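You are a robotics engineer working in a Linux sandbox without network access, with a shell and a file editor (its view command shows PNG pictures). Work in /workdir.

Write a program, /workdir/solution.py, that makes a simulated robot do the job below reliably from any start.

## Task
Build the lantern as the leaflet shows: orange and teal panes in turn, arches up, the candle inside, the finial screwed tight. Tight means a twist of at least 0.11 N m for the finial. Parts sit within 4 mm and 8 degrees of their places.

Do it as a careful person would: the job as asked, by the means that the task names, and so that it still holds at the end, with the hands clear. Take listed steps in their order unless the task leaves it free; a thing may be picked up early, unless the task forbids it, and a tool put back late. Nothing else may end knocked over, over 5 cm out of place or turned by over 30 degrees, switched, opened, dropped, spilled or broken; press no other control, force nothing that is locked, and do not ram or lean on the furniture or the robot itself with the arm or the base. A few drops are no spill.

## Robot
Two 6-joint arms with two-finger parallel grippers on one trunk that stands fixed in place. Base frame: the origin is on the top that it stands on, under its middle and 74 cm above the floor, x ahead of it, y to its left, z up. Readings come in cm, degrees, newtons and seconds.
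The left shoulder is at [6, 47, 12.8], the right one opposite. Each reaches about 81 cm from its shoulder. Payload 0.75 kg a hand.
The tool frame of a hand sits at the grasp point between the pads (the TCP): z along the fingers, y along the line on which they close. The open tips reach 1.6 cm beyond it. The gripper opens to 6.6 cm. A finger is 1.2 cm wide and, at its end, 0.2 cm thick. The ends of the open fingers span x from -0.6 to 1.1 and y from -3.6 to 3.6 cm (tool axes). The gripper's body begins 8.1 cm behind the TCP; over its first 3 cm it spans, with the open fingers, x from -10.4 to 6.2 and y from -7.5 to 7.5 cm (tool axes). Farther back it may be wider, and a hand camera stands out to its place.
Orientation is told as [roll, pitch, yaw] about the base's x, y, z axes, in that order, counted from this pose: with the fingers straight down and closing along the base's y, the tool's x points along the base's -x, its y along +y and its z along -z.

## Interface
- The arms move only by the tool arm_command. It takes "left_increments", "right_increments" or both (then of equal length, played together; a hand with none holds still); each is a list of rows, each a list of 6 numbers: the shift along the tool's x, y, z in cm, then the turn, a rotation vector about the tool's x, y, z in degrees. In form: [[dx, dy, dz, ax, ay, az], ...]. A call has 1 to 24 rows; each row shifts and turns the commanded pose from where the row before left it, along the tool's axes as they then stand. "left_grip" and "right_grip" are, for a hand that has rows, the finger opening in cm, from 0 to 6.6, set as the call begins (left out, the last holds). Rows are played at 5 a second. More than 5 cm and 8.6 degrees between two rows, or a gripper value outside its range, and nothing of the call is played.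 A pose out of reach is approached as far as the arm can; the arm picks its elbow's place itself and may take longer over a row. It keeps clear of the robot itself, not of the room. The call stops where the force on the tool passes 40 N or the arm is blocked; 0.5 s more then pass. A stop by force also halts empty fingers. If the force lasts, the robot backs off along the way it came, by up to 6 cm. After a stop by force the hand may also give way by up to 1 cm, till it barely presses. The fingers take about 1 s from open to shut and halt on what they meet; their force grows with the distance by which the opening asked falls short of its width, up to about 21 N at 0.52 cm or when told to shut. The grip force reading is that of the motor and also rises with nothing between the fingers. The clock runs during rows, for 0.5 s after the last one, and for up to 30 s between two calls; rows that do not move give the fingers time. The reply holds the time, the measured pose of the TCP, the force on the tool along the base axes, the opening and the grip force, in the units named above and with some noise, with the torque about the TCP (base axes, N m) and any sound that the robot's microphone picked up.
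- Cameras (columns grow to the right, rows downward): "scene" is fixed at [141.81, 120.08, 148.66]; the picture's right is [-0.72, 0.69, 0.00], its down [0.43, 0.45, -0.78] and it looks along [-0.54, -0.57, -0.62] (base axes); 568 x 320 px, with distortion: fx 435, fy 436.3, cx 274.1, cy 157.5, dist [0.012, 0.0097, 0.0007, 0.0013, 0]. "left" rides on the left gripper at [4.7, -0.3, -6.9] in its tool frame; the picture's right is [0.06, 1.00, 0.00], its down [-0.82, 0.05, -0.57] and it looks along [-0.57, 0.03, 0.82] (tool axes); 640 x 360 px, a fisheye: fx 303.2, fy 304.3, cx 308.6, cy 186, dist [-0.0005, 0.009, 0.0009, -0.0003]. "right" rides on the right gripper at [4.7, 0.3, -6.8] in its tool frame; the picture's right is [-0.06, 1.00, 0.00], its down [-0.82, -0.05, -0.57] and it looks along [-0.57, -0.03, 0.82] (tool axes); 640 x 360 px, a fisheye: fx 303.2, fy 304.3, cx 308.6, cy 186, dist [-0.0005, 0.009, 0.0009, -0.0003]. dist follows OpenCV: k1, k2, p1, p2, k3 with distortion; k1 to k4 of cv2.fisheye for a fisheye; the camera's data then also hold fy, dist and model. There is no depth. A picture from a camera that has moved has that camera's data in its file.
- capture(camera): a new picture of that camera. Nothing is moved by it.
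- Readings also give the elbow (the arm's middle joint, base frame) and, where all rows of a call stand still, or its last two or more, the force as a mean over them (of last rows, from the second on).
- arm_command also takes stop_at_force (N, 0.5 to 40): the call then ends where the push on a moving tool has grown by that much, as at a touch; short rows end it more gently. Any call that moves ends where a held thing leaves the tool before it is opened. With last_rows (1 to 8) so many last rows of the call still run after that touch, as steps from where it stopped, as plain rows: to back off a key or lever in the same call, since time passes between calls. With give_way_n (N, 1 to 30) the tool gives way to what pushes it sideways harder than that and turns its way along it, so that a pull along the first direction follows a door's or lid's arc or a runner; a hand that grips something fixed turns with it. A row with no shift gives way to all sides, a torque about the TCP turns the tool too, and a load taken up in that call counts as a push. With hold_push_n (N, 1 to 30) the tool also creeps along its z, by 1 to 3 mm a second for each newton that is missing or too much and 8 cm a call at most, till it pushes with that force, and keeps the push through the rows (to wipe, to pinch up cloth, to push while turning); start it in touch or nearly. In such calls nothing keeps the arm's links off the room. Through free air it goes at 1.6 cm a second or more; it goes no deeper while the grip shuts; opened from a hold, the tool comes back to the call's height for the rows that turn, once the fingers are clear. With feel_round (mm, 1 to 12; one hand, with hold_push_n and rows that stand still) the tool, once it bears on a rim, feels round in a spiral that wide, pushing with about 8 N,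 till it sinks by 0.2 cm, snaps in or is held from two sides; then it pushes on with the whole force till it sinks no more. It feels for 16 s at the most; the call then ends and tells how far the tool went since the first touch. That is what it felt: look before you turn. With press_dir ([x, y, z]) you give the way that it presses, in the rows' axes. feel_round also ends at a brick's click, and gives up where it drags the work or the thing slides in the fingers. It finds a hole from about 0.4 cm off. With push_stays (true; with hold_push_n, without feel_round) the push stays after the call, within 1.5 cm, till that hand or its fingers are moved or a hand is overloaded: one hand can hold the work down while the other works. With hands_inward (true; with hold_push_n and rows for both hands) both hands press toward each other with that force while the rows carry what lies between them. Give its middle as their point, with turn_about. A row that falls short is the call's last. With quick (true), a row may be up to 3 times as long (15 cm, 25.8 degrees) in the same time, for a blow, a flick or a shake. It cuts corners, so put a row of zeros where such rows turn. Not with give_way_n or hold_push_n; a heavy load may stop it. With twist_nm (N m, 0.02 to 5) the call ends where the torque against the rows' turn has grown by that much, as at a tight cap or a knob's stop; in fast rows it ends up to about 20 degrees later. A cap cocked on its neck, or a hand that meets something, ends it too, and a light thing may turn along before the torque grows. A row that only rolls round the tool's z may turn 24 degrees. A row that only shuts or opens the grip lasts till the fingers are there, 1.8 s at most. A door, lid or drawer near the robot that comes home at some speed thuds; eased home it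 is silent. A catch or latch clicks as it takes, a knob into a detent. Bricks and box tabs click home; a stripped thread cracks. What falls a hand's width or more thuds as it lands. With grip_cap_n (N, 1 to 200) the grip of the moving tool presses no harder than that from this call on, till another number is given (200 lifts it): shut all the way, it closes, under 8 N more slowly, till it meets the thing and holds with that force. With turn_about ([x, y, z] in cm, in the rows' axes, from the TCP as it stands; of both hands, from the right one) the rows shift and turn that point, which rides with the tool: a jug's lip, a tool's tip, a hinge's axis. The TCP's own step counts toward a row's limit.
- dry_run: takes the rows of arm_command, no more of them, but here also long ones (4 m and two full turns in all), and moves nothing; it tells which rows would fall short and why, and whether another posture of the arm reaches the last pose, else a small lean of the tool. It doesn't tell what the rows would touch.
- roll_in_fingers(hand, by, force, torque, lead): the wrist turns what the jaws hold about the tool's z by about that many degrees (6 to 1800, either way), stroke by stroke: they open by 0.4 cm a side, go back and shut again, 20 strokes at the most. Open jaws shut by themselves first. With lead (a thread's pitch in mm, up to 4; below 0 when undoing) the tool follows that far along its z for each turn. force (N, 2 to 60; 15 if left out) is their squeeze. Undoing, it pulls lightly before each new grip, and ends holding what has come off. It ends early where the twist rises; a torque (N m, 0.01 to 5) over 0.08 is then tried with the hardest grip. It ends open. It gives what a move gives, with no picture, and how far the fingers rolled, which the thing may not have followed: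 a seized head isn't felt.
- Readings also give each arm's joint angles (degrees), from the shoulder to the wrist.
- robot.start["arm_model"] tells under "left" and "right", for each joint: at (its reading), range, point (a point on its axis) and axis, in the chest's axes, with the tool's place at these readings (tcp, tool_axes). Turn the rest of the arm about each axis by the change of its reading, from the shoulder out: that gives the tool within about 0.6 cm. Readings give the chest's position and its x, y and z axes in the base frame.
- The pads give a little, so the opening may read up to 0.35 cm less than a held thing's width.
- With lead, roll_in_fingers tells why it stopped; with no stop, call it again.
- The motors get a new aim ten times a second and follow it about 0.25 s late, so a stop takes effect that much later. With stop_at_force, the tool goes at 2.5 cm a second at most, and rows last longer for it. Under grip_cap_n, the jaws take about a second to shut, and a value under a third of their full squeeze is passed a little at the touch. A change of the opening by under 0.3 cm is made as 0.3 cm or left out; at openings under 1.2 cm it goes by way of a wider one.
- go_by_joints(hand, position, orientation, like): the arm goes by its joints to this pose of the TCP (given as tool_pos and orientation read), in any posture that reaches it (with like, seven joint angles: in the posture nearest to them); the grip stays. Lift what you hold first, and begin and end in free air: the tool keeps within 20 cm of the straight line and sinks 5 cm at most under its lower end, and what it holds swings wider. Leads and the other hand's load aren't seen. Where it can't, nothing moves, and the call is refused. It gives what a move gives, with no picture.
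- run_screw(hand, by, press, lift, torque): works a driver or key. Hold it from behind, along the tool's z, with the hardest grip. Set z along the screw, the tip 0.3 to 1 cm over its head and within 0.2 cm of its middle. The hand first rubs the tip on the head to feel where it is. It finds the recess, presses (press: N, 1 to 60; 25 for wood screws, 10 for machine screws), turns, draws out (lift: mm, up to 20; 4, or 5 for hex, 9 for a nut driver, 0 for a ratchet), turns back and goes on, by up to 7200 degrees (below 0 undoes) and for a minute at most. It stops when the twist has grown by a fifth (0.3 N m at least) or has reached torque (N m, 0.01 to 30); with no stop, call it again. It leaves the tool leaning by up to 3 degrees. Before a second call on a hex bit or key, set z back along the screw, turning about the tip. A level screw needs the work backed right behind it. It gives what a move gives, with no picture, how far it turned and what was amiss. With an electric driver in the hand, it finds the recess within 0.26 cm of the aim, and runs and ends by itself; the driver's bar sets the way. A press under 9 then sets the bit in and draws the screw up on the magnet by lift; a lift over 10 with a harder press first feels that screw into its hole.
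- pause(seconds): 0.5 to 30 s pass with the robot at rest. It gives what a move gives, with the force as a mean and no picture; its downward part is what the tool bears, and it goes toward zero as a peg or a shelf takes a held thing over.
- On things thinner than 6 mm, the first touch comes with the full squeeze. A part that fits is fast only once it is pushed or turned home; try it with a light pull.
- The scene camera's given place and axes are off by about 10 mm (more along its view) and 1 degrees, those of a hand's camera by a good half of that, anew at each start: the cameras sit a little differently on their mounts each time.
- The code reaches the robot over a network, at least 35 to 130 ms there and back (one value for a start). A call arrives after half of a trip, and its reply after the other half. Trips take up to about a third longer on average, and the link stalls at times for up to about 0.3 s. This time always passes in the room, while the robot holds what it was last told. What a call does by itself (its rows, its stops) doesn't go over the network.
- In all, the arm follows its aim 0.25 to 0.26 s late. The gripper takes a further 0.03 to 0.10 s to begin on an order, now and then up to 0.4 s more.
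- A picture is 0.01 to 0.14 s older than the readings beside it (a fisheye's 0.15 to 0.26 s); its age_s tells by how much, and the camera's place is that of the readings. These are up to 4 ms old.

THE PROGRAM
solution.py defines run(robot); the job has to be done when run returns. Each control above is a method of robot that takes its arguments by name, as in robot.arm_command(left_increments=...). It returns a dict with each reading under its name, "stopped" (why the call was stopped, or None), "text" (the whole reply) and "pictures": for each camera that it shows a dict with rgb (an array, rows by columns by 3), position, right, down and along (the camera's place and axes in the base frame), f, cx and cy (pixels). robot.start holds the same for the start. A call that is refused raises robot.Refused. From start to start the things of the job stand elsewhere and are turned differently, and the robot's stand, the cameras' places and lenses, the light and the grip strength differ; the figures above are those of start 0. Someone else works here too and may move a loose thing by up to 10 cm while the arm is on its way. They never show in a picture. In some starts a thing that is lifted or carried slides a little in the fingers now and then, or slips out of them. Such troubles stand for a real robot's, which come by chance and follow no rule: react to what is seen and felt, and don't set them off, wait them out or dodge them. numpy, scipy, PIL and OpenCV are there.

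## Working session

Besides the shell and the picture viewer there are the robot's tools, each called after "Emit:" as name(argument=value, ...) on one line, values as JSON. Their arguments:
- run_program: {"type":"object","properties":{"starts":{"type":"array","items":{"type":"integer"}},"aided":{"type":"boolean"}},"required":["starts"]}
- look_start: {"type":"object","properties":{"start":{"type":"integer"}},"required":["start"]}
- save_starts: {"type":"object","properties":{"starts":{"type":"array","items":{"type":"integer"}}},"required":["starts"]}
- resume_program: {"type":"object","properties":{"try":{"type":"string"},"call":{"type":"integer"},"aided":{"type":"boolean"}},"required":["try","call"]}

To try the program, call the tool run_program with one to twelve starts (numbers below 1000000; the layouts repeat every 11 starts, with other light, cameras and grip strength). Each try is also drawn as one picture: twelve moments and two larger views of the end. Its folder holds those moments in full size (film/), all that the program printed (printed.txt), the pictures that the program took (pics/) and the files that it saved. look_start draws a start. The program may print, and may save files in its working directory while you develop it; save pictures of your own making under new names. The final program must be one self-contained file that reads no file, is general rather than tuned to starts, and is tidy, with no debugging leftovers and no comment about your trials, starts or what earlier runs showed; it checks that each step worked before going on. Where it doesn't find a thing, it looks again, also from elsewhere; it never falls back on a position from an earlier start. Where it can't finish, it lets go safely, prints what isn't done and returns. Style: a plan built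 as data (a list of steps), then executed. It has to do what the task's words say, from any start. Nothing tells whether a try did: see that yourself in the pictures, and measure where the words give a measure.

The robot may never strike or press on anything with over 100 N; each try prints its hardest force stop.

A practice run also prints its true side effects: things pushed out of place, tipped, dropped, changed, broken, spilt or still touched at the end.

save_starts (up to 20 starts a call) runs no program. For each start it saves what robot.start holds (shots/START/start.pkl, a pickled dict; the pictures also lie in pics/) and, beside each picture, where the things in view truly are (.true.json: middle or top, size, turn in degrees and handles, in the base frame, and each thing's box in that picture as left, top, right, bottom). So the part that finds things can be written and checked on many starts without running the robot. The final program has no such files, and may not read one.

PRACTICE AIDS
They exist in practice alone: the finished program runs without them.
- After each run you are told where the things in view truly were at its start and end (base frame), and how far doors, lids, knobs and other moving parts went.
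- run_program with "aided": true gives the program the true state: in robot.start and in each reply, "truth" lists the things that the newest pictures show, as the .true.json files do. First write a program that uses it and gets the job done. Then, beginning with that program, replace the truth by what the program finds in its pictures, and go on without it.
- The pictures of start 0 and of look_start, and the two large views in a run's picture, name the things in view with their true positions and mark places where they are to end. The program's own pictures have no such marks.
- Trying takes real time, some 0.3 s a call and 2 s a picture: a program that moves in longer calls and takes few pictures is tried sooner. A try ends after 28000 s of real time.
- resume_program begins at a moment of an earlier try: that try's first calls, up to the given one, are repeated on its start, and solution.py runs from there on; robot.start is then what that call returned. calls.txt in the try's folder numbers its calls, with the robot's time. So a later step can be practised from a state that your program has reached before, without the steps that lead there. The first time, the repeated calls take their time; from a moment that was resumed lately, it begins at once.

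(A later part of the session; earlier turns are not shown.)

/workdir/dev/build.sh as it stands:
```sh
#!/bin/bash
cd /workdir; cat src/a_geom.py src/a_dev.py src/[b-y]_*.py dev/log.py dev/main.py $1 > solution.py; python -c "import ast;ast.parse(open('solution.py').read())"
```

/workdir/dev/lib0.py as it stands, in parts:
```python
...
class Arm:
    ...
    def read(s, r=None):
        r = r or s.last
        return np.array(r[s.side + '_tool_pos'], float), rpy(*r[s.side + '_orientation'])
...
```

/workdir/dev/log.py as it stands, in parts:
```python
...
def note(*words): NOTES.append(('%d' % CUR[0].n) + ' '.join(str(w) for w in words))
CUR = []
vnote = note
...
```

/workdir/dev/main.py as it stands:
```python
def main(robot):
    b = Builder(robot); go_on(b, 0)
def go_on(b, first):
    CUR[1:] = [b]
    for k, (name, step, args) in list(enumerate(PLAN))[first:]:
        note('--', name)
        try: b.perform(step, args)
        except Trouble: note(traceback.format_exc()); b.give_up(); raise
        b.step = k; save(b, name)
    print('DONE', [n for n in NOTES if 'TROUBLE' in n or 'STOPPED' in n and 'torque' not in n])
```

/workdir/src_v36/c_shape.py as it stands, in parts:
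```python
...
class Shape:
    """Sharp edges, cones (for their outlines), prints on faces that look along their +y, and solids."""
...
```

Emit:
run_program(starts=[231,233,235,239], aided=true)

```text
start 231: the program ran to its end; ended at 86 s after 47 calls; force stops 0; side effects: none; picture: runs/037_start231/film.png
truly, at the start (base frame, cm): lantern base middle [18.3, -3.8, 1.3], turned 104.0 degrees; lantern post middle [28.2, -33.6, 7.1], turned 161.0 degrees; orange pane middle [28.2, 15.8, 5.9], turned -173.0 degrees; lantern post middle [29.9, -28.8, 7.1], turned 161.0 degrees; orange pane middle [27.8, 19.4, 5.9], turned -173.0 degrees; lantern post middle [31.5, -24.1, 7.1], turned 161.0 degrees; orange pane middle [27.3, 23.0, 5.9], turned -173.0 degrees; lantern post middle [23.5, -31.9, 7.1], turned 161.0 degrees; teal pane middle [26.9, 26.5, 5.9], turned -173.0 degrees; lantern post middle [25.2, -27.2, 7.1], turned 161.0 degrees; teal pane middle [26.5, 30.1, 5.9], turned -173.0 degrees; lantern post middle [26.8, -22.5, 7.1], turned 161.0 degrees; teal pane middle [26.0, 33.7, 5.9], turned -173.0 degrees; battery candle middle [11.3, -20.9, 3.9], turned 87.0 degrees; lantern roof middle [5.7, 22.6, 4.1], turned 88.0 degrees; finial middle [16.6, -33.1, 1.9], turned 88.0 degrees
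truly, at the end (base frame, cm): lantern base middle [18.3, -3.8, 1.3], turned 104.0 degrees; lantern post middle [28.2, -33.6, 7.1], turned 161.0 degrees; orange pane middle [28.2, 15.8, 5.9], turned -173.0 degrees; lantern post middle [29.9, -28.8, 7.1], turned 161.0 degrees; orange pane middle [27.8, 19.4, 5.9], turned -173.0 degrees; lantern post middle [31.5, -24.1, 7.1], turned 161.0 degrees; orange pane middle [27.3, 23.0, 5.9], turned -173.0 degrees; lantern post middle [23.5, -31.9, 7.1], turned 161.0 degrees; teal pane middle [26.9, 26.5, 5.9], turned -173.0 degrees; lantern post middle [25.2, -27.2, 7.1], turned 161.0 degrees; teal pane middle [26.5, 30.1, 5.9], turned -173.0 degrees; lantern post middle [26.8, -22.5, 7.1], turned 161.0 degrees; teal pane middle [26.0, 33.7, 5.9], turned -173.0 degrees; battery candle middle [11.3, -20.9, 3.9], turned 87.0 degrees; lantern roof middle [5.7, 22.6, 4.1], turned 88.0 degrees; finial middle [16.6, -33.1, 1.9], turned 88.0 degrees
['0-- look round'] py", line 1794, in _plain
    if isinstance(o, (Shape, Kind)): return '__g' + [n for n, g in globals().items() if g is o][0]
                                                    ~~~~~~~~~~~~~~~~~~~~~~~~~~~~~~~~~~~~~~~~~~~^^^
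IndexError: list index out of range

start 233: the program ran to its end; ended at 88 s after 47 calls; force stops 0; side effects: none; picture: runs/037_start233/film.png
truly, at the start (base frame, cm): lantern base middle [14.7, -7.2, 1.3], turned 86.0 degrees; lantern post middle [26.0, -33.0, 7.1], turned 151.0 degrees; orange pane middle [24.3, 11.5, 5.9], turned 158.0 degrees; lantern post middle [28.4, -28.7, 7.1], turned 151.0 degrees; orange pane middle [25.7, 14.8, 5.9], turned 158.0 degrees; lantern post middle [30.9, -24.3, 7.1], turned 151.0 degrees; orange pane middle [27.0, 18.1, 5.9], turned 158.0 degrees; lantern post middle [21.6, -30.6, 7.1], turned 151.0 degrees; teal pane middle [28.4, 21.5, 5.9], turned 158.0 degrees; lantern post middle [24.1, -26.2, 7.1], turned 151.0 degrees; teal pane middle [29.7, 24.8, 5.9], turned 158.0 degrees; lantern post middle [26.5, -21.9, 7.1], turned 151.0 degrees; teal pane middle [31.0, 28.2, 5.9], turned 158.0 degrees; lantern roof middle [2.3, 24.1, 4.1], turned 77.0 degrees; finial middle [4.9, -30.7, 1.9], turned 99.0 degrees; pane rack middle [27.7, 19.8, 1.1], turned 68.0 degrees
truly, at the end (base frame, cm): lantern base middle [14.7, -7.2, 1.3], turned 86.0 degrees; lantern post middle [26.0, -33.0, 7.1], turned 151.0 degrees; orange pane middle [24.3, 11.5, 5.9], turned 158.0 degrees; lantern post middle [28.4, -28.7, 7.1], turned 151.0 degrees; orange pane middle [25.7, 14.8, 5.9], turned 158.0 degrees; lantern post middle [30.9, -24.3, 7.1], turned 151.0 degrees; orange pane middle [27.0, 18.1, 5.9], turned 158.0 degrees; lantern post middle [21.6, -30.6, 7.1], turned 151.0 degrees; teal pane middle [28.4, 21.5, 5.9], turned 158.0 degrees; lantern post middle [24.1, -26.2, 7.1], turned 151.0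 degrees; teal pane middle [29.7, 24.8, 5.9], turned 158.0 degrees; lantern post middle [26.5, -21.9, 7.1], turned 151.0 degrees; teal pane middle [31.0, 28.2, 5.9], turned 158.0 degrees; battery candle middle [-1.7, -14.9, 3.9], turned 78.0 degrees; lantern roof middle [2.3, 24.1, 4.1], turned 77.0 degrees; finial middle [4.9, -30.7, 1.9], turned 99.0 degrees
['0-- look round'] py", line 1794, in _plain
    if isinstance(o, (Shape, Kind)): return '__g' + [n for n, g in globals().items() if g is o][0]
                                                    ~~~~~~~~~~~~~~~~~~~~~~~~~~~~~~~~~~~~~~~~~~~^^^
IndexError: list index out of range

start 235: the program ran to its end; ended at 82 s after 47 calls; force stops 0; side effects: none; picture: runs/037_start235/film.png
truly, at the start (base frame, cm): lantern base middle [19.5, 3.9, 1.3], turned -113.0 degrees; lantern post middle [6.3, 30.7, 7.1], turned -7.0 degrees; orange pane middle [2.7, -10.3, 5.9], turned -7.0 degrees; lantern post middle [5.6, 25.7, 7.1], turned -7.0 degrees; orange pane middle [2.3, -13.9, 5.9], turned -7.0 degrees; lantern post middle [5.0, 20.8, 7.1], turned -7.0 degrees; orange pane middle [1.8, -17.4, 5.9], turned -7.0 degrees; lantern post middle [11.2, 30.1, 7.1], turned -7.0 degrees; teal pane middle [1.3, -21.0, 5.9], turned -7.0 degrees; lantern post middle [10.6, 25.1, 7.1], turned -7.0 degrees; teal pane middle [0.9, -24.6, 5.9], turned -7.0 degrees; lantern post middle [10.0, 20.1, 7.1], turned -7.0 degrees; teal pane middle [0.4, -28.2, 5.9], turned -7.0 degrees; battery candle middle [19.7, 26.3, 3.9], turned -114.0 degrees; lantern roof middle [21.1, -26.4, 4.1], turned -100.0 degrees; finial middle [30.4, 29.3, 1.9], turned -112.0 degrees
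truly, at the end (base frame, cm): lantern base middle [19.5, 3.9, 1.3], turned -113.0 degrees; lantern post middle [6.3, 30.7, 7.1], turned -7.0 degrees; orange pane middle [2.7, -10.3, 5.9], turned -7.0 degrees; lantern post middle [5.6, 25.7, 7.1], turned -7.0 degrees; orange pane middle [2.3, -13.9, 5.9], turned -7.0 degrees; lantern post middle [5.0, 20.8, 7.1], turned -7.0 degrees; orange pane middle [1.8, -17.4, 5.9], turned -7.0 degrees; lantern post middle [11.2, 30.1, 7.1], turned -7.0 degrees; teal pane middle [1.3, -21.0, 5.9], turned -7.0 degrees; lantern post middle [10.6, 25.1, 7.1], turned -7.0 degrees; teal pane middle [0.9, -24.6, 5.9], turned -7.0 degrees; lantern post middle [10.0, 20.1, 7.1], turned -7.0 degrees; teal pane middle [0.4, -28.2, 5.9], turned -7.0 degrees; battery candle middle [19.7, 26.3, 3.9], turned -114.0 degrees; lantern roof middle [21.1, -26.4, 4.1], turned -100.0 degrees; finial middle [30.4, 29.3, 1.9], turned -112.0 degrees
['0-- look round'] py", line 1794, in _plain
    if isinstance(o, (Shape, Kind)): return '__g' + [n for n, g in globals().items() if g is o][0]
                                                    ~~~~~~~~~~~~~~~~~~~~~~~~~~~~~~~~~~~~~~~~~~~^^^
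IndexError: list index out of range

start 239: the program ran to its end; ended at 84 s after 47 calls; force stops 0; side effects: none; picture: runs/037_start239/film.png
truly, at the start (base frame, cm): lantern base middle [18.8, -1.0, 1.3], turned 94.0 degrees; lantern post middle [21.2, -29.3, 7.1], turned 154.0 degrees; orange pane middle [29.2, 12.9, 5.9], turned -165.0 degrees; lantern post middle [23.4, -24.8, 7.1], turned 154.0 degrees; orange pane middle [28.3, 16.4, 5.9], turned -165.0 degrees; lantern post middle [25.6, -20.3, 7.1], turned 154.0 degrees; orange pane middle [27.3, 19.8, 5.9], turned -165.0 degrees; lantern post middle [16.7, -27.2, 7.1], turned 154.0 degrees; teal pane middle [26.4, 23.3, 5.9], turned -165.0 degrees; lantern post middle [18.9, -22.7, 7.1], turned 154.0 degrees; teal pane middle [25.5, 26.8, 5.9], turned -165.0 degrees; lantern post middle [21.1, -18.2, 7.1], turned 154.0 degrees; teal pane middle [24.6, 30.3, 5.9], turned -165.0 degrees; battery candle middle [0.9, -17.0, 3.9], turned 58.0 degrees; lantern roof middle [8.7, 24.2, 4.1], turned 74.0 degrees; finial middle [5.9, -34.1, 1.9], turned 110.0 degrees
truly, at the end (base frame, cm): lantern base middle [18.8, -1.0, 1.3], turned 94.0 degrees; lantern post middle [21.2, -29.3, 7.1], turned 154.0 degrees; orange pane middle [29.2, 12.9, 5.9], turned -165.0 degrees; lantern post middle [23.4, -24.8, 7.1], turned 154.0 degrees; orange pane middle [28.3, 16.4, 5.9], turned -165.0 degrees; lantern post middle [25.6, -20.3, 7.1], turned 154.0 degrees; orange pane middle [27.3, 19.8, 5.9], turned -165.0 degrees; lantern post middle [16.7, -27.2, 7.1], turned 154.0 degrees; teal pane middle [26.4, 23.3, 5.9], turned -165.0 degrees; lantern post middle [18.9, -22.7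, 7.1], turned 154.0 degrees; teal pane middle [25.5, 26.8, 5.9], turned -165.0 degrees; lantern post middle [21.1, -18.2, 7.1], turned 154.0 degrees; teal pane middle [24.6, 30.3, 5.9], turned -165.0 degrees; battery candle middle [0.9, -17.0, 3.9], turned 58.0 degrees; lantern roof middle [8.7, 24.2, 4.1], turned 74.0 degrees; finial middle [5.9, -34.1, 1.9], turned 110.0 degrees
['0-- look round'] py", line 1794, in _plain
    if isinstance(o, (Shape, Kind)): return '__g' + [n for n, g in globals().items() if g is o][0]
                                                    ~~~~~~~~~~~~~~~~~~~~~~~~~~~~~~~~~~~~~~~~~~~^^^
IndexError: list index out of range
```

```bash
cd /workdir && python - <<'E'
s=open('dev/log.py').read()
s=s.replace("return '__g' + [n for n, g in globals().items() if g is o][0]","return '__g' + ([n for n, g in globals().items() if g is o] + ['EMPTY'])[0]").replace("CUR = []","CUR = []; EMPTY = Shape()")
open('dev/log.py','w').write(s)
E
dev/build.sh dev/inject.py
```

```text
(no output)
```

Emit:
run_program(starts=[231,233,235], aided=true)

```text
start 231: the program ran to its end; ended at 417 s after 232 calls; force stops 8, the hardest at 46 N; side effects: none; picture: runs/038_start231/film.png
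truly, at the start (base frame, cm): lantern base middle [18.3, -3.8, 1.3], turned 104.0 degrees; lantern post middle [28.2, -33.6, 7.1], turned 161.0 degrees; orange pane middle [28.2, 15.8, 5.9], turned -173.0 degrees; lantern post middle [29.9, -28.8, 7.1], turned 161.0 degrees; orange pane middle [27.8, 19.4, 5.9], turned -173.0 degrees; lantern post middle [31.5, -24.1, 7.1], turned 161.0 degrees; orange pane middle [27.3, 23.0, 5.9], turned -173.0 degrees; lantern post middle [23.5, -31.9, 7.1], turned 161.0 degrees; teal pane middle [26.9, 26.5, 5.9], turned -173.0 degrees; lantern post middle [25.2, -27.2, 7.1], turned 161.0 degrees; teal pane middle [26.5, 30.1, 5.9], turned -173.0 degrees; lantern post middle [26.8, -22.5, 7.1], turned 161.0 degrees; teal pane middle [26.0, 33.7, 5.9], turned -173.0 degrees; battery candle middle [11.3, -20.9, 3.9], turned 87.0 degrees; lantern roof middle [5.7, 22.6, 4.1], turned 88.0 degrees; finial middle [16.6, -33.1, 1.9], turned 88.0 degrees
truly, at the end (base frame, cm): lantern base middle [17.7, 0.9, 1.3], turned 105.0 degrees; lantern post middle [28.2, -33.6, 7.1], turned 161.0 degrees; orange pane middle [28.2, 15.8, 5.9], turned -173.0 degrees; lantern post middle [29.9, -28.8, 7.1], turned 161.0 degrees; orange pane middle [27.8, 19.4, 5.9], turned -173.0 degrees; lantern post middle [-1.1, -11.1, 0.9], turned 65.0 degrees; orange pane middle [27.3, 23.0, 5.9], turned -173.0 degrees; lantern post middle [23.5, -31.9, 7.1], turned 161.0 degrees; teal pane middle [26.9, 26.5, 5.9], turned -173.0 degrees; lantern post middle [25.2, -27.2, 7.1], turned 161.0 degrees; teal pane middle [26.5, 30.1, 5.9], turned -173.0 degrees; lantern post middle [26.8, -22.5, 7.1], turned 161.0 degrees; teal pane middle [26.0, 33.7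, 5.9], turned -173.0 degrees; battery candle middle [17.6, 0.8, 4.7], turned 69.0 degrees; lantern roof middle [5.7, 22.6, 4.1], turned 88.0 degrees; finial middle [16.6, -33.1, 1.9], turned 88.0 degrees
['149-- post 1'] m.travel(T, self.clearance(arm), **options)
    ~~~~~~~~~~^^^^^^^^^^^^^^^^^^^^^^^^^^^^^^^^^^^
  File "solution.py", line 316, in travel
    raise Trouble("the %s arm was stopped on its way" % self.side)
<run_path>.Trouble: the right arm was stopped on its way

start 233: the program ran to its end; ended at 450 s after 226 calls; force stops 0; side effects: none; picture: runs/038_start233/film.png
truly, at the start (base frame, cm): lantern base middle [14.7, -7.2, 1.3], turned 86.0 degrees; lantern post middle [26.0, -33.0, 7.1], turned 151.0 degrees; orange pane middle [24.3, 11.5, 5.9], turned 158.0 degrees; lantern post middle [28.4, -28.7, 7.1], turned 151.0 degrees; orange pane middle [25.7, 14.8, 5.9], turned 158.0 degrees; lantern post middle [30.9, -24.3, 7.1], turned 151.0 degrees; orange pane middle [27.0, 18.1, 5.9], turned 158.0 degrees; lantern post middle [21.6, -30.6, 7.1], turned 151.0 degrees; teal pane middle [28.4, 21.5, 5.9], turned 158.0 degrees; lantern post middle [24.1, -26.2, 7.1], turned 151.0 degrees; teal pane middle [29.7, 24.8, 5.9], turned 158.0 degrees; lantern post middle [26.5, -21.9, 7.1], turned 151.0 degrees; teal pane middle [31.0, 28.2, 5.9], turned 158.0 degrees; lantern roof middle [2.3, 24.1, 4.1], turned 77.0 degrees; finial middle [4.9, -30.7, 1.9], turned 99.0 degrees; pane rack middle [27.7, 19.8, 1.1], turned 68.0 degrees
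truly, at the end (base frame, cm): lantern base middle [16.7, 0.5, 1.3], turned 106.0 degrees; lantern post middle [26.0, -33.0, 7.1], turned 151.0 degrees; orange pane middle [24.3, 11.5, 5.9], turned 158.0 degrees; lantern post middle [28.4, -28.6, 7.1], turned 151.0 degrees; orange pane middle [25.7, 14.8, 5.9], turned 158.0 degrees; lantern post middle [2.0, -19.5, 0.9], turned -179.0 degrees; orange pane middle [27.0, 18.1, 5.9], turned 158.0 degrees; lantern post middle [21.6, -30.6, 7.1], turned 151.0 degrees; teal pane middle [28.4, 21.5, 5.9], turned 158.0 degrees; lantern post middle [24.1, -26.2, 7.1], turned 151.0 degrees; teal pane middle [29.7, 24.8, 5.9], turned 158.0 degrees; lantern post middle [26.5, -21.9, 7.1], turned 151.0 degrees; teal pane middle [31.0, 28.2, 5.9], turned 158.0 degrees; battery candle middle [16.7, 0.6, 4.7], turned 93.0 degrees; lantern roof middle [2.3, 24.1, 4.1], turned 77.0 degrees; lantern leaflet middle [-18.6, -14.2, 13.3], turned 97.0 degrees
['171-- post 1'] m.travel(T, self.clearance(arm), **options)
    ~~~~~~~~~~^^^^^^^^^^^^^^^^^^^^^^^^^^^^^^^^^^^
  File "solution.py", line 316, in travel
    raise Trouble("the %s arm was stopped on its way" % self.side)
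<run_path>.Trouble: the right arm was stopped on its way

start 235: the program ran to its end; ended at 1358 s after 676 calls; force stops 3, the hardest at 57 N; side effects: none; picture: runs/038_start235/film.png
truly, at the start (base frame, cm): lantern base middle [19.5, 3.9, 1.3], turned -113.0 degrees; lantern post middle [6.3, 30.7, 7.1], turned -7.0 degrees; orange pane middle [2.7, -10.3, 5.9], turned -7.0 degrees; lantern post middle [5.6, 25.7, 7.1], turned -7.0 degrees; orange pane middle [2.3, -13.9, 5.9], turned -7.0 degrees; lantern post middle [5.0, 20.8, 7.1], turned -7.0 degrees; orange pane middle [1.8, -17.4, 5.9], turned -7.0 degrees; lantern post middle [11.2, 30.1, 7.1], turned -7.0 degrees; teal pane middle [1.3, -21.0, 5.9], turned -7.0 degrees; lantern post middle [10.6, 25.1, 7.1], turned -7.0 degrees; teal pane middle [0.9, -24.6, 5.9], turned -7.0 degrees; lantern post middle [10.0, 20.1, 7.1], turned -7.0 degrees; teal pane middle [0.4, -28.2, 5.9], turned -7.0 degrees; battery candle middle [19.7, 26.3, 3.9], turned -114.0 degrees; lantern roof middle [21.1, -26.4, 4.1], turned -100.0 degrees; finial middle [30.4, 29.3, 1.9], turned -112.0 degrees
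truly, at the end (base frame, cm): lantern base middle [17.5, -1.4, 1.3], turned -111.0 degrees; lantern post middle [6.3, 30.7, 7.1], turned -7.0 degrees; orange pane middle [2.7, -10.3, 5.9], turned -7.0 degrees; lantern post middle [29.9, 11.8, 6.4], turned -7.0 degrees; orange pane middle [2.3, -13.9, 5.9], turned -7.0 degrees; lantern post middle [15.1, -7.4, 7.3], turned 9.0 degrees; orange pane middle [1.8, -17.4, 5.9], turned -7.0 degrees; lantern post middle [11.3, 30.1, 7.1], turned -7.0 degrees; teal pane middle [1.3, -21.0, 5.9], turned -7.0 degrees; lantern post middle [23.9, -0.4, 7.3], turned 9.0 degrees; teal pane middle [0.9, -24.6, 5.9], turned -7.0 degrees; lantern post middle [21.6, -6.4, 7.3], turned -171.0 degrees; teal pane middle [0.4, -28.2, 5.9], turned -7.0 degrees; battery candle middle [17.5, -1.4, 4.7], turned -134.0 degrees; lantern roof middle [22.9, -20.1, 4.1], turned -99.0 degrees; finial middle [30.4, 29.3, 1.9], turned -112.0 degrees
['523-- post 4'] m.travel(T, self.clearance(arm), **options)
    ~~~~~~~~~~^^^^^^^^^^^^^^^^^^^^^^^^^^^^^^^^^^^
  File "solution.py", line 316, in travel
    raise Trouble("the %s arm was stopped on its way" % self.side)
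<run_path>.Trouble: the right arm was stopped on its way
```

```bash
cd /workdir && for s in 231 233; do echo "#### $s"; sed -n '/-- post 1/,$p' runs/038_start$s/notes.txt | grep -v '^ \|Traceback' | cut -c1-190 | head -48; done
```

```text
#### 231
149-- post 1
151  grasp 1.8 5 225
154  sight post block 0.8 392 [ 0.01 -0.02  0.14 -0.07  0.1  -0.12]
154  part 0.87 144 [ 0.01  0.02 -0.01  0.13 -0.06  0.62]
159  width 1.68 [-0.09  0.02 -0.07 -0.12 -0.2   0.01]
162  watch 1.98 [16. 23. 14.] 71
162  INJECT [  2. -16.   1.] 9.310403995908786
171  sight base 0.83 245 [ 0.06  0.57 -0.16  0.55 -0.52  0.41]
172  anchor 0.76 276 [-0.77 -0.88  0.43 -0.74  0.3  -0.6 ]
172  check 0.32 42 [ 0.    0.02 -0.6  -1.04 -0.47  0.55]
179  anchor 0.82 103 [-0.49 -0.39 -0.01 -0.15 -0.06 -0.11]
179  anchor 0.73 304 [-0.36 -0.38  0.29 -0.27  0.52 -0.05]
179  anchor 0.87 148 [-0.3  -0.37  0.06 -0.02  0.13 -0.28]
179  check 0.23 26 [ 0.05  0.01 -0.99 -0.04  0.7  -0.83]
188  anchor 1.0 18 [-0.11  0.31 -0.12  0.02 -0.   -0.13]
188  anchor 0.82 395 [-0.39 -0.3  -0.01 -0.48  0.16 -0.34]
188  anchor 0.97 141 [-0.42 -0.31 -0.24  0.21  0.26 -0.01]
188  check 0.0 0 [-0.   0.  -1.5  0.   0.   0. ]
188  TROUBLE the post has left the hand and is not in its place
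198  find fallen part [(0.83, [-1.2, -11.2]), (0.58, [1.2, -12.4]), (0.66, [-3.6, -10.0]), (0.59, [-1.2, -11.2]), (0.46, [1.2, -12.4]), (0.72, [-3.6, -10.0])]
198  locate fallen part 0.83 [ -1.12 -11.17]
198  grasp 90.1 -40 0
200  STOPPED stopped in row 18 (right hand): the force on the tool passed its limit at 40 N (the readings are from after the stop); the commanded pose is now the measured one
200  TROUBLE the right arm was stopped on its way
200  grasp 90.1 -40 0
203  sight fallen part 0.88 151 [-0.   -0.34  0.    0.19  0.26 -0.47]
203  part 0.9 154 [-0.01  0.    0.   -0.05  0.24  1.13]
206  STOPPED stopped in row 5 (right hand): the force on the tool passed its limit at 40 N (the readings are from after the stop); the commanded pose is now the measured one
207  STOPPED stopped in row 3 (right hand): the force on the tool passed its limit at 40 N (the readings are from after the stop); the commanded pose is now the measured one
208  STOPPED stopped in row 3 (right hand): the force on the tool passed its limit at 40 N (the readings are from after the stop) (hand on the robot's body); the commanded pose is now the me
209  STOPPED stopped in row 3 (right hand): the force on the tool passed its limit at 40 N (the readings are from after the stop) (hand on the robot's body); the commanded pose is now the me
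210  width 0.0 [ 3.24 -2.   -0.51 -1.39 -2.02  1.99]
213  grasp 103.6 -40 0
216  sight fallen part 0.81 139 [-0.05  0.02  0.06  0.15 -0.17 -0.01]
216  part 0.85 146 [-0.    0.01  0.   -0.31  0.25  8.23]
220  STOPPED stopped in row 3 (right hand): the force on the tool passed its limit at 46 N (the readings are from after the stop) (hand on the robot's body); the commanded pose is now the me
221  STOPPED stopped in row 3 (right hand): the force on the tool passed its limit at 40 N (the readings are from after the stop) (hand on the robot's body); the commanded pose is now the me
222  STOPPED stopped in row 3 (right hand): the force on the tool passed its limit at 43 N (the readings are from after the stop) (hand on the robot's body); the commanded pose is now the me
223  width 0.0 [ 3.36 -1.55 -0.76 -1.01 -2.15  1.45]
226  grasp 105.4 -40 0
228  TROUBLE the right arm was stopped on its way
228  grasp 105.4 -40 0
230  TROUBLE the right arm was stopped on its way
<run_path>.Trouble: the right arm was stopped on its way

<run_path>.Trouble: the right arm was stopped on its way

#### 233
171-- post 1
172  grasp 1.7 5 225
175  sight post block 0.73 377 [-0.05 -0.22  0.13 -0.14 -0.14 -0.09]
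175  part 0.81 134 [-0.04 -0.02 -0.04 -0.03  0.14  0.39]
180  width 1.7 [-0.07  0.05 -0.1  -0.12 -0.09  0.06]
182  watch 2.01 [10. 23. 13.] 77
182  INJECT [  2. -13.   1.] 7.277191433182399
191  sight base 0.88 218 [-0.04  0.03 -0.16  0.55 -0.2   0.41]
192  anchor 0.84 325 [ 0.31 -0.38  0.11 -0.19  0.29 -0.43]
192  check 0.37 56 [-0.    0.02 -0.24 -0.33 -0.15  2.14]
199  anchor 0.86 88 [ 0.32 -0.2  -0.12 -0.05 -0.04 -0.42]
199  anchor 0.83 321 [ 0.15 -0.29 -0.01 -0.47  0.8  -0.77]
199  anchor 0.77 65 [ 0.02 -0.31  0.06 -0.07  0.05 -0.57]
199  check 0.3 24 [-0.04  0.04  0.4  -0.59  0.38  0.56]
208  anchor 0.0 0 [0. 0. 0. 0. 0. 0.]
208  anchor 0.74 301 [ 0.13 -0.13  0.29  0.01  0.45 -0.26]
208  anchor 0.91 82 [ 0.27  0.05  0.14  0.22  0.24 -0.09]
208  check 0.11 19 [ 0.03  0.07  0.47 -0.96  0.56 -0.15]
208  TROUBLE the post has left the hand and is not in its place
218  find fallen part [(0.7, [2.0, -19.2]), (0.65, [2.0, -21.6]), (0.52, [2.0, -16.8]), (0.85, [2.0, -19.2]), (0.69, [2.0, -21.6]), (0.59, [2.0, -16.8])]
218  locate fallen part 0.85 [  2.52 -19.28]
218  grasp 41.8 50 180
220  STOPPED stopped in row 22 (right hand): the arm was blocked (upper arm on something outside); the commanded pose is now the measured one
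220  TROUBLE the right arm was stopped on its way
220  grasp 41.8 50 180
222  STOPPED stopped in row 6 (right hand): the arm was blocked (upper arm on something outside); the commanded pose is now the measured one
222  TROUBLE the right arm was stopped on its way
222  grasp 41.8 50 180
224  STOPPED stopped in row 5 (right hand): the arm was blocked (upper arm on something outside); the commanded pose is now the measured one
224  TROUBLE the right arm was stopped on its way
<run_path>.Trouble: the right arm was stopped on its way

226  STOPPED stopped in row 4 (right hand): the arm was blocked (upper arm on something outside); the commanded pose is now the measured one
<run_path>.Trouble: the right arm was stopped on its way
```

View /workdir/runs/038_start233/film.png

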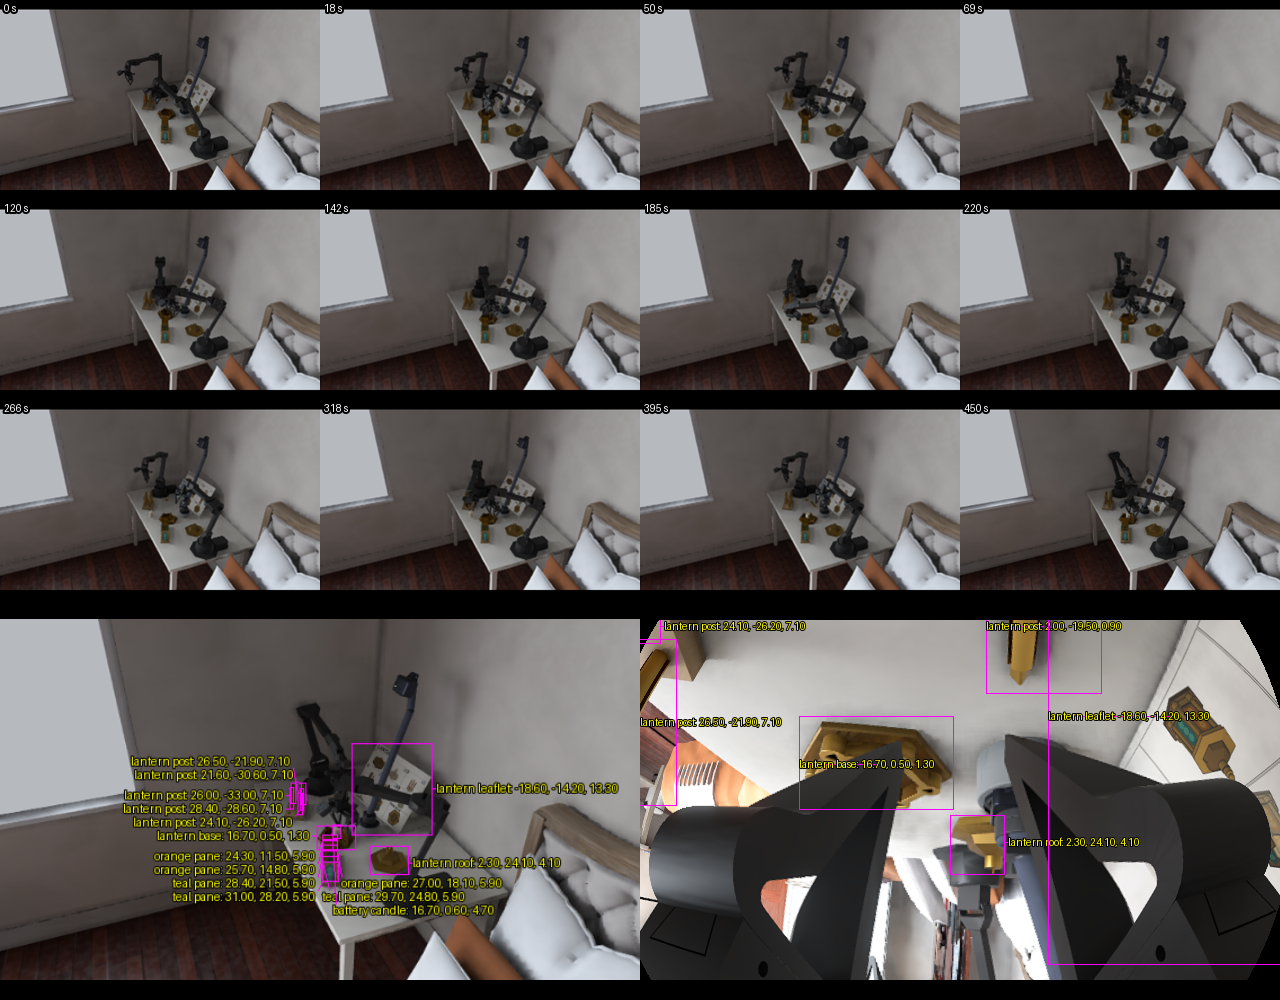

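```bash
cd /workdir && sed -n '/-- the candle/,$p' runs/038_start235/notes.txt | grep -v '^ \|Traceback\|anchor\|sight base\|  sink\|settled\|hover' | cut -c1-170 | awk 'NR<=150'
```

```text
61-- the candle
61  grasp 0.1 0 330
64  sight candle 0.72 73 [-0.16  0.02 -0.04  0.43 -0.48  0.  ]
71  width 3.65 [-0.09 -0.02  0.03 -0.06 -0.29  0.1 ]
74  watch 1.8 [ 34. -12.  13.] 34
74  INJECT [30.  9.  1.] 8.048923239736116
84  check 0.37 60 [ 0.05  0.05  1.45  0.15 -1.08  0.01]
92  check 0.49 54 [-0.    0.02  0.52  0.29  0.16  0.  ]
101  check 0.0 0 [-0.   0.  -1.5  0.   0.   0. ]
101  TROUBLE the candle has left the hand and is not in its place
113  find candle [(0.69, [30.0, 8.6]), (0.25, [0.4, 23.0]), (0.23, [0.4, 29.4]), (0.22, [25.6, 5.4]), (0.5, [38.8, 0.2])]
113  locate candle 0.69 [29.91  8.51]
113  grasp 0.0 0 300
117  sight candle 0.73 74 [-0.11  0.06  0.02 -0.02 -0.14  0.  ]
120  width 3.65 [ 0.04 -0.01  0.03  0.24 -0.3   0.13]
122  watch 1.71 [  4. -15.  13.] 29
125  held 0.65 108 [-0.06 -0.01  0.07 -0.15 -0.96 -0.04] near 0.65
133  held 0.57 93 [ 0.02  0.   -0.24 -0.18  1.29  0.  ] near 0.51
133  left [-0.07  0.11  0.72  0.81  0.7   0.06]
136  held 0.56 90 [-0.01  0.    0.02  0.27  2.17 -0.  ] near 0.53
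136  left [-0.04  0.18 -0.05  2.22  0.98  0.11]
141  check 0.59 118 [ 0.06 -0.02 -0.11  0.06 -0.49  0.  ]
== state 142 the candle t=279
142-- post 1
143  grasp 2.4 -10 240
147  sight post block 0.91 421 [ 0.02 -0.04 -0.01  0.06 -0.2   0.03]
147  part 0.95 159 [-0.    0.01 -0.03  0.17 -0.03  0.14]
152  width 1.68 [ 0.07 -0.    0.09 -0.14  0.01  0.11]
154  watch 1.68 [  9. -15.  12.] 28
154  INJECT [30. 12.  1.] 6.848597920228684
164  check 0.26 74 [ 0.01  0.07 -0.48 -0.5   0.06 -1.15]
171  check 0.18 51 [ 0.05 -0.01 -0.74 -0.23  0.93 -0.98]
180  check 0.62 13 [-0.   -0.02  0.89 -0.14 -0.03 -0.03]
180  TROUBLE the post has left the hand and is not in its place
192  find fallen part [(0.68, [26.8, 7.4]), (0.48, [28.4, 9.8]), (0.63, [25.2, 5.0]), (0.68, [26.8, 7.4]), (0.48, [28.4, 9.8]), (0.7, [25.2, 5.0])]
192  locate fallen part 0.7 [25.54  6.12]
192  grasp 105.3 -40 0
196  sight fallen part 0.53 79 [-1.78  0.02  0.71  0.01 -0.46 -0.12]
206  find fallen part [(0.67, [26.8, 7.4]), (0.49, [28.4, 9.8]), (0.66, [25.2, 5.0]), (0.67, [26.8, 7.4]), (0.48, [28.4, 9.8]), (0.68, [25.2, 5.0])]
206  locate fallen part 0.68 [25.85  6.23]
206  grasp 25.5 -40 0
211  sight fallen part 0.76 108 [-0.04  0.37  0.53 -0.11  0.16 -2.74]
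211  part 0.86 118 [ 0.   -0.01 -0.01  0.    0.39 25.85]
211  grasp 25.3 -40 330
214  sight fallen part 0.75 103 [ 0.02 -0.05  0.   -0.18 -0.07  0.58]
214  part 0.74 106 [-0.   -0.   -0.    0.09  0.19 -1.13]
219  width 1.68 [ 0.29 -0.34 -0.26  0.66  0.27 -0.68]
221  watch 2.69 [  9. -15.  12.] 56
236  find base [(0.83, [18.0, -1.2])]
236  locate base 0.83 [18.08 -1.07]
239  watch 2.69 [  9. -15.  12.] 58
254  find base [(0.82, [18.0, -1.2])]
254  locate base 0.82 [18.02 -1.17]
257  watch 2.69 [  9. -15.  12.] 58
272  find base [(0.83, [18.0, -1.2])]
272  locate base 0.83 [17.97 -1.2 ]
272  TROUBLE the lantern or the post is not to be seen
284  grasp 25.3 -40 330
287  sight fallen part 0.79 108 [-0.08 -0.31 -0.03 -0.02  0.13  0.7 ]
287  part 0.8 109 [-0.02  0.01  0.    0.17  0.33 -1.93]
293  width 1.63 [ 0.48 -0.35 -0.31  0.54  0.14 -0.27]
295  watch 2.69 [  9. -15.  12.] 58
310  find base [(0.82, [18.0, -1.2])]
310  locate base 0.82 [17.98 -1.17]
313  watch 2.69 [  9. -15.  12.] 59
328  find base [(0.82, [18.0, -1.2])]
328  locate base 0.82 [18.   -1.14]
331  watch 2.69 [  9. -15.  12.] 59
335  STOPPED stopped in row 24 (left hand): the held thing left the tool; the commanded pose is now the measured one
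347  check 0.15 45 [-0.    0.03 -0.7  -0.44 -0.19  1.09]
356  check 0.6 28 [-0.01  0.04  0.53 -0.31  0.18  0.51]
356  TROUBLE the post has left the hand and is not in its place
368  find fallen part [(0.82, [34.8, 40.6]), (0.61, [38.0, 39.8]), (0.6, [32.4, 41.0]), (0.71, [34.8, 40.6]), (0.49, [38.0, 39.8]), (0.72, [32.4, 41.0])]
368  locate fallen part 0.82 [34.99 40.19]
368  grasp 25.3 -40 0
369  grasp 41.5 -50 0
370  grasp 48.8 50 180
374  sight fallen part 0.91 93 [ 0.26  0.17 -0.18 -0.    0.2  -0.18]
374  part 0.89 91 [-0.01  0.    0.    0.01  0.09 -0.05]
382  width 1.7 [-0.14  0.36 -0.05 -0.34 -0.25 -0.16]
384  watch 2.62 [  9. -15.  12.] 69
389  held 0.52 161 [-0.16 -0.01  0.16 -0.23 -1.01  3.78] near 0.41
399  held 0.45 142 [0.14 0.03 0.29 0.33 1.04 1.8 ] near 0.45
407  held 0.5 151 [-0.06 -0.   -0.35 -0.01 -3.39 -0.36] near 0.25
407  left [-0.02  0.45  1.12  0.56  2.24  1.14]
410  held 0.48 141 [ 0.06 -0.    0.1  -0.41 -1.04 -0.95] near 0.46
410  left [-0.06  0.51  0.2   1.54  0.68 -1.19]
415  check 0.58 194 [-0.03 -0.11  0.06 -0.16  0.24 -0.12]
== state 417 post 1 t=824
417-- post 2
418  grasp 0.7 -5 270
421  sight post block 0.82 209 [ 0.03 -0.04  0.05 -0.    0.26 -0.2 ]
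421  part 0.73 112 [-0.01  0.03 -0.01  0.19  0.04 -0.76]
424  width 1.66 [ 0.05  0.03  0.06 -0.07  0.07  0.07]
427  watch 1.41 [ 31. -18.  13.] 27
437  check 0.24 43 [-0.01 -0.01  1.2  -1.07  0.18 -1.57]
445  check 0.14 22 [ 0.04 -0.01 -0.1   0.19  0.71 -0.37]
454  check 0.21 30 [ 0.02  0.02 -0.12 -0.08  0.    0.55]
454  TROUBLE the post has left the hand and is not in its place
466  grasp 0.6 -5 270
469  sight post block 0.83 200 [ 0.02 -0.05 -0.1  -0.1   0.2   0.32]
469  part 0.76 117 [ 0.05  0.05  0.    0.25 -0.23 -0.21]
472  width 1.66 [-0.04  0.04  0.1  -0.16 -0.2   0.08]
475  watch 1.57 [ 33. -16.  13.] 29
479  held 0.76 214 [ 0.    0.03 -0.16  0.26 -1.3  -0.12] near 0.59
483  held 0.78 204 [ 0.03  0.01 -0.05  0.01  0.32  0.45] near 0.78
483  left [-0.01  0.    1.03  0.37 -0.11  0.47]
486  held 0.83 209 [-0.03 -0.01  0.04 -0.   -0.15 -0.38] near 0.83
486  left [ 0.04  0.02 -0.04  0.1  -0.08 -0.1 ]
491  check 0.72 232 [ 0.04  0.   -0.02 -0.15 -0.42 -0.4 ]
== state 492 post 2 t=962
492-- post 3
494  grasp 0.6 5 315
497  sight post block 0.81 402 [-0.12  0.12  0.04  0.19 -0.16 -0.23]
497  part 0.73 113 [ 0.01  0.02 -0.02  0.11  0.01  0.89]
500  width 1.68 [ 0.08 -0.    0.11 -0.24  0.32 -0.  ]
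502  watch 1.68 [ 12. -14.  12.] 32
506  held 0.77 186 [ 0.07  0.   -0.02 -0.19 -0.52 -1.13] near 0.77
514  held 0.79 184 [-0.01 -0.    0.03  0.09  0.01 -0.09] near 0.79
514  left [ 0.01  0.07  1.2   0.28 -0.31 -0.25]
517  held 0.71 159 [ 0.05  0.01 -0.07  0.07  0.07 -0.34] near 0.71
517  left [ 0.01  0.07  0.2   0.51 -0.41 -0.2 ]
522  check 0.76 234 [-0.    0.02 -0.03 -0.32  0.02 -0.3 ]
== state 523 post 3 t=1004
523-- post 4
524  grasp 0.1 0 300
527  sight post block 0.86 403 [ 0.08 -0.04  0.   -0.02 -0.02  0.13]
527  part 0.78 109 [-0.05  0.02 -0.01  0.11  0.25  0.54]
532  width 1.68 [-0.01 -0.03  0.01  0.13  0.04 -0.04]
535  watch 1.46 [33. -7. 13.] 33
535  INJECT [30. 12.  1.] 6.867064124096336
545  check 0.31 81 [ 0.02  0.04 -1.4  -0.4   0.61 -0.09]
553  check 0.31 53 [ 0.   -0.04  0.21 -1.08  0.4  -1.26]
562  check 0.16 16 [-0.03 -0.05 -0.5  -0.   -0.   -0.22]
562  TROUBLE the post has left the hand and is not in its place
574  find fallen part [(0.03, [3.2, 32.2]), (0.13, [10.8, 16.6]), (0.08, [1.6, 19.0]), (0.08, [3.2, 32.2]), (0.06, [10.8, 16.6]), (0.08, [1.6, 19.0])]
574  locate fallen part 0.13 None
574  find fallen part [(0.05, [3.2, 32.2]), (0.08, [10.8, 16.6]), (0.04, [2.4, 17.4]), (0.05, [3.2, 32.2]), (0.04, [10.8, 16.6]), (0.05, [2.4, 17.4])]
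574  locate fallen part 0.08 None
574  find fallen part [(0.02, [3.2, 32.2]), (0.1, [1.6, 19.0]), (0.09, [10.8, 16.6]), (0.04, [3.2, 32.2]), (0.12, [1.6, 19.0]), (0.07, [10.8, 16.6])]
574  locate fallen part 0.12 None
574  find fallen part [(0.03, [3.2, 32.2]), (0.16, [10.8, 16.6]), (0.05, [1.6, 19.0]), (0.03, [3.2, 32.2]), (0.2, [10.8, 16.6]), (0.04, [1.6, 19.0])]
574  locate fallen part 0.2 None
586  find fallen part [(0.34, [28.8, -15.6]), (0.31, [39.6, -15.2]), (0.29, [39.6, -12.4]), (0.3, [-8.0, -40.4]), (0.16, [37.2, -12.4]), (0.34, [28.8, -15.6]), (0.33, [39
586  locate fallen part 0.37 None
586  find fallen part [(0.28, [28.8, -15.6]), (0.27, [39.6, -14.8]), (0.31, [39.6, -12.4]), (0.29, [-8.0, -40.4]), (0.14, [37.2, -12.4]), (0.33, [28.8, -15.6]), (0.32, [3
586  locate fallen part 0.35 None
586  find fallen part [(0.28, [28.8, -15.6]), (0.27, [39.6, -15.2]), (0.27, [39.6, -12.4]), (0.28, [-8.0, -40.4]), (0.23, [26.4, -13.6]), (0.27, [28.8, -15.6]), (0.28, [3
586  locate fallen part 0.35 None
586  find fallen part [(0.33, [28.8, -15.6]), (0.33, [39.6, -15.2]), (0.26, [39.6, -12.4]), (0.3, [-8.0, -40.4]), (0.39, [26.4, -13.6]), (0.26, [28.8, -15.6]), (0.29, [39
```

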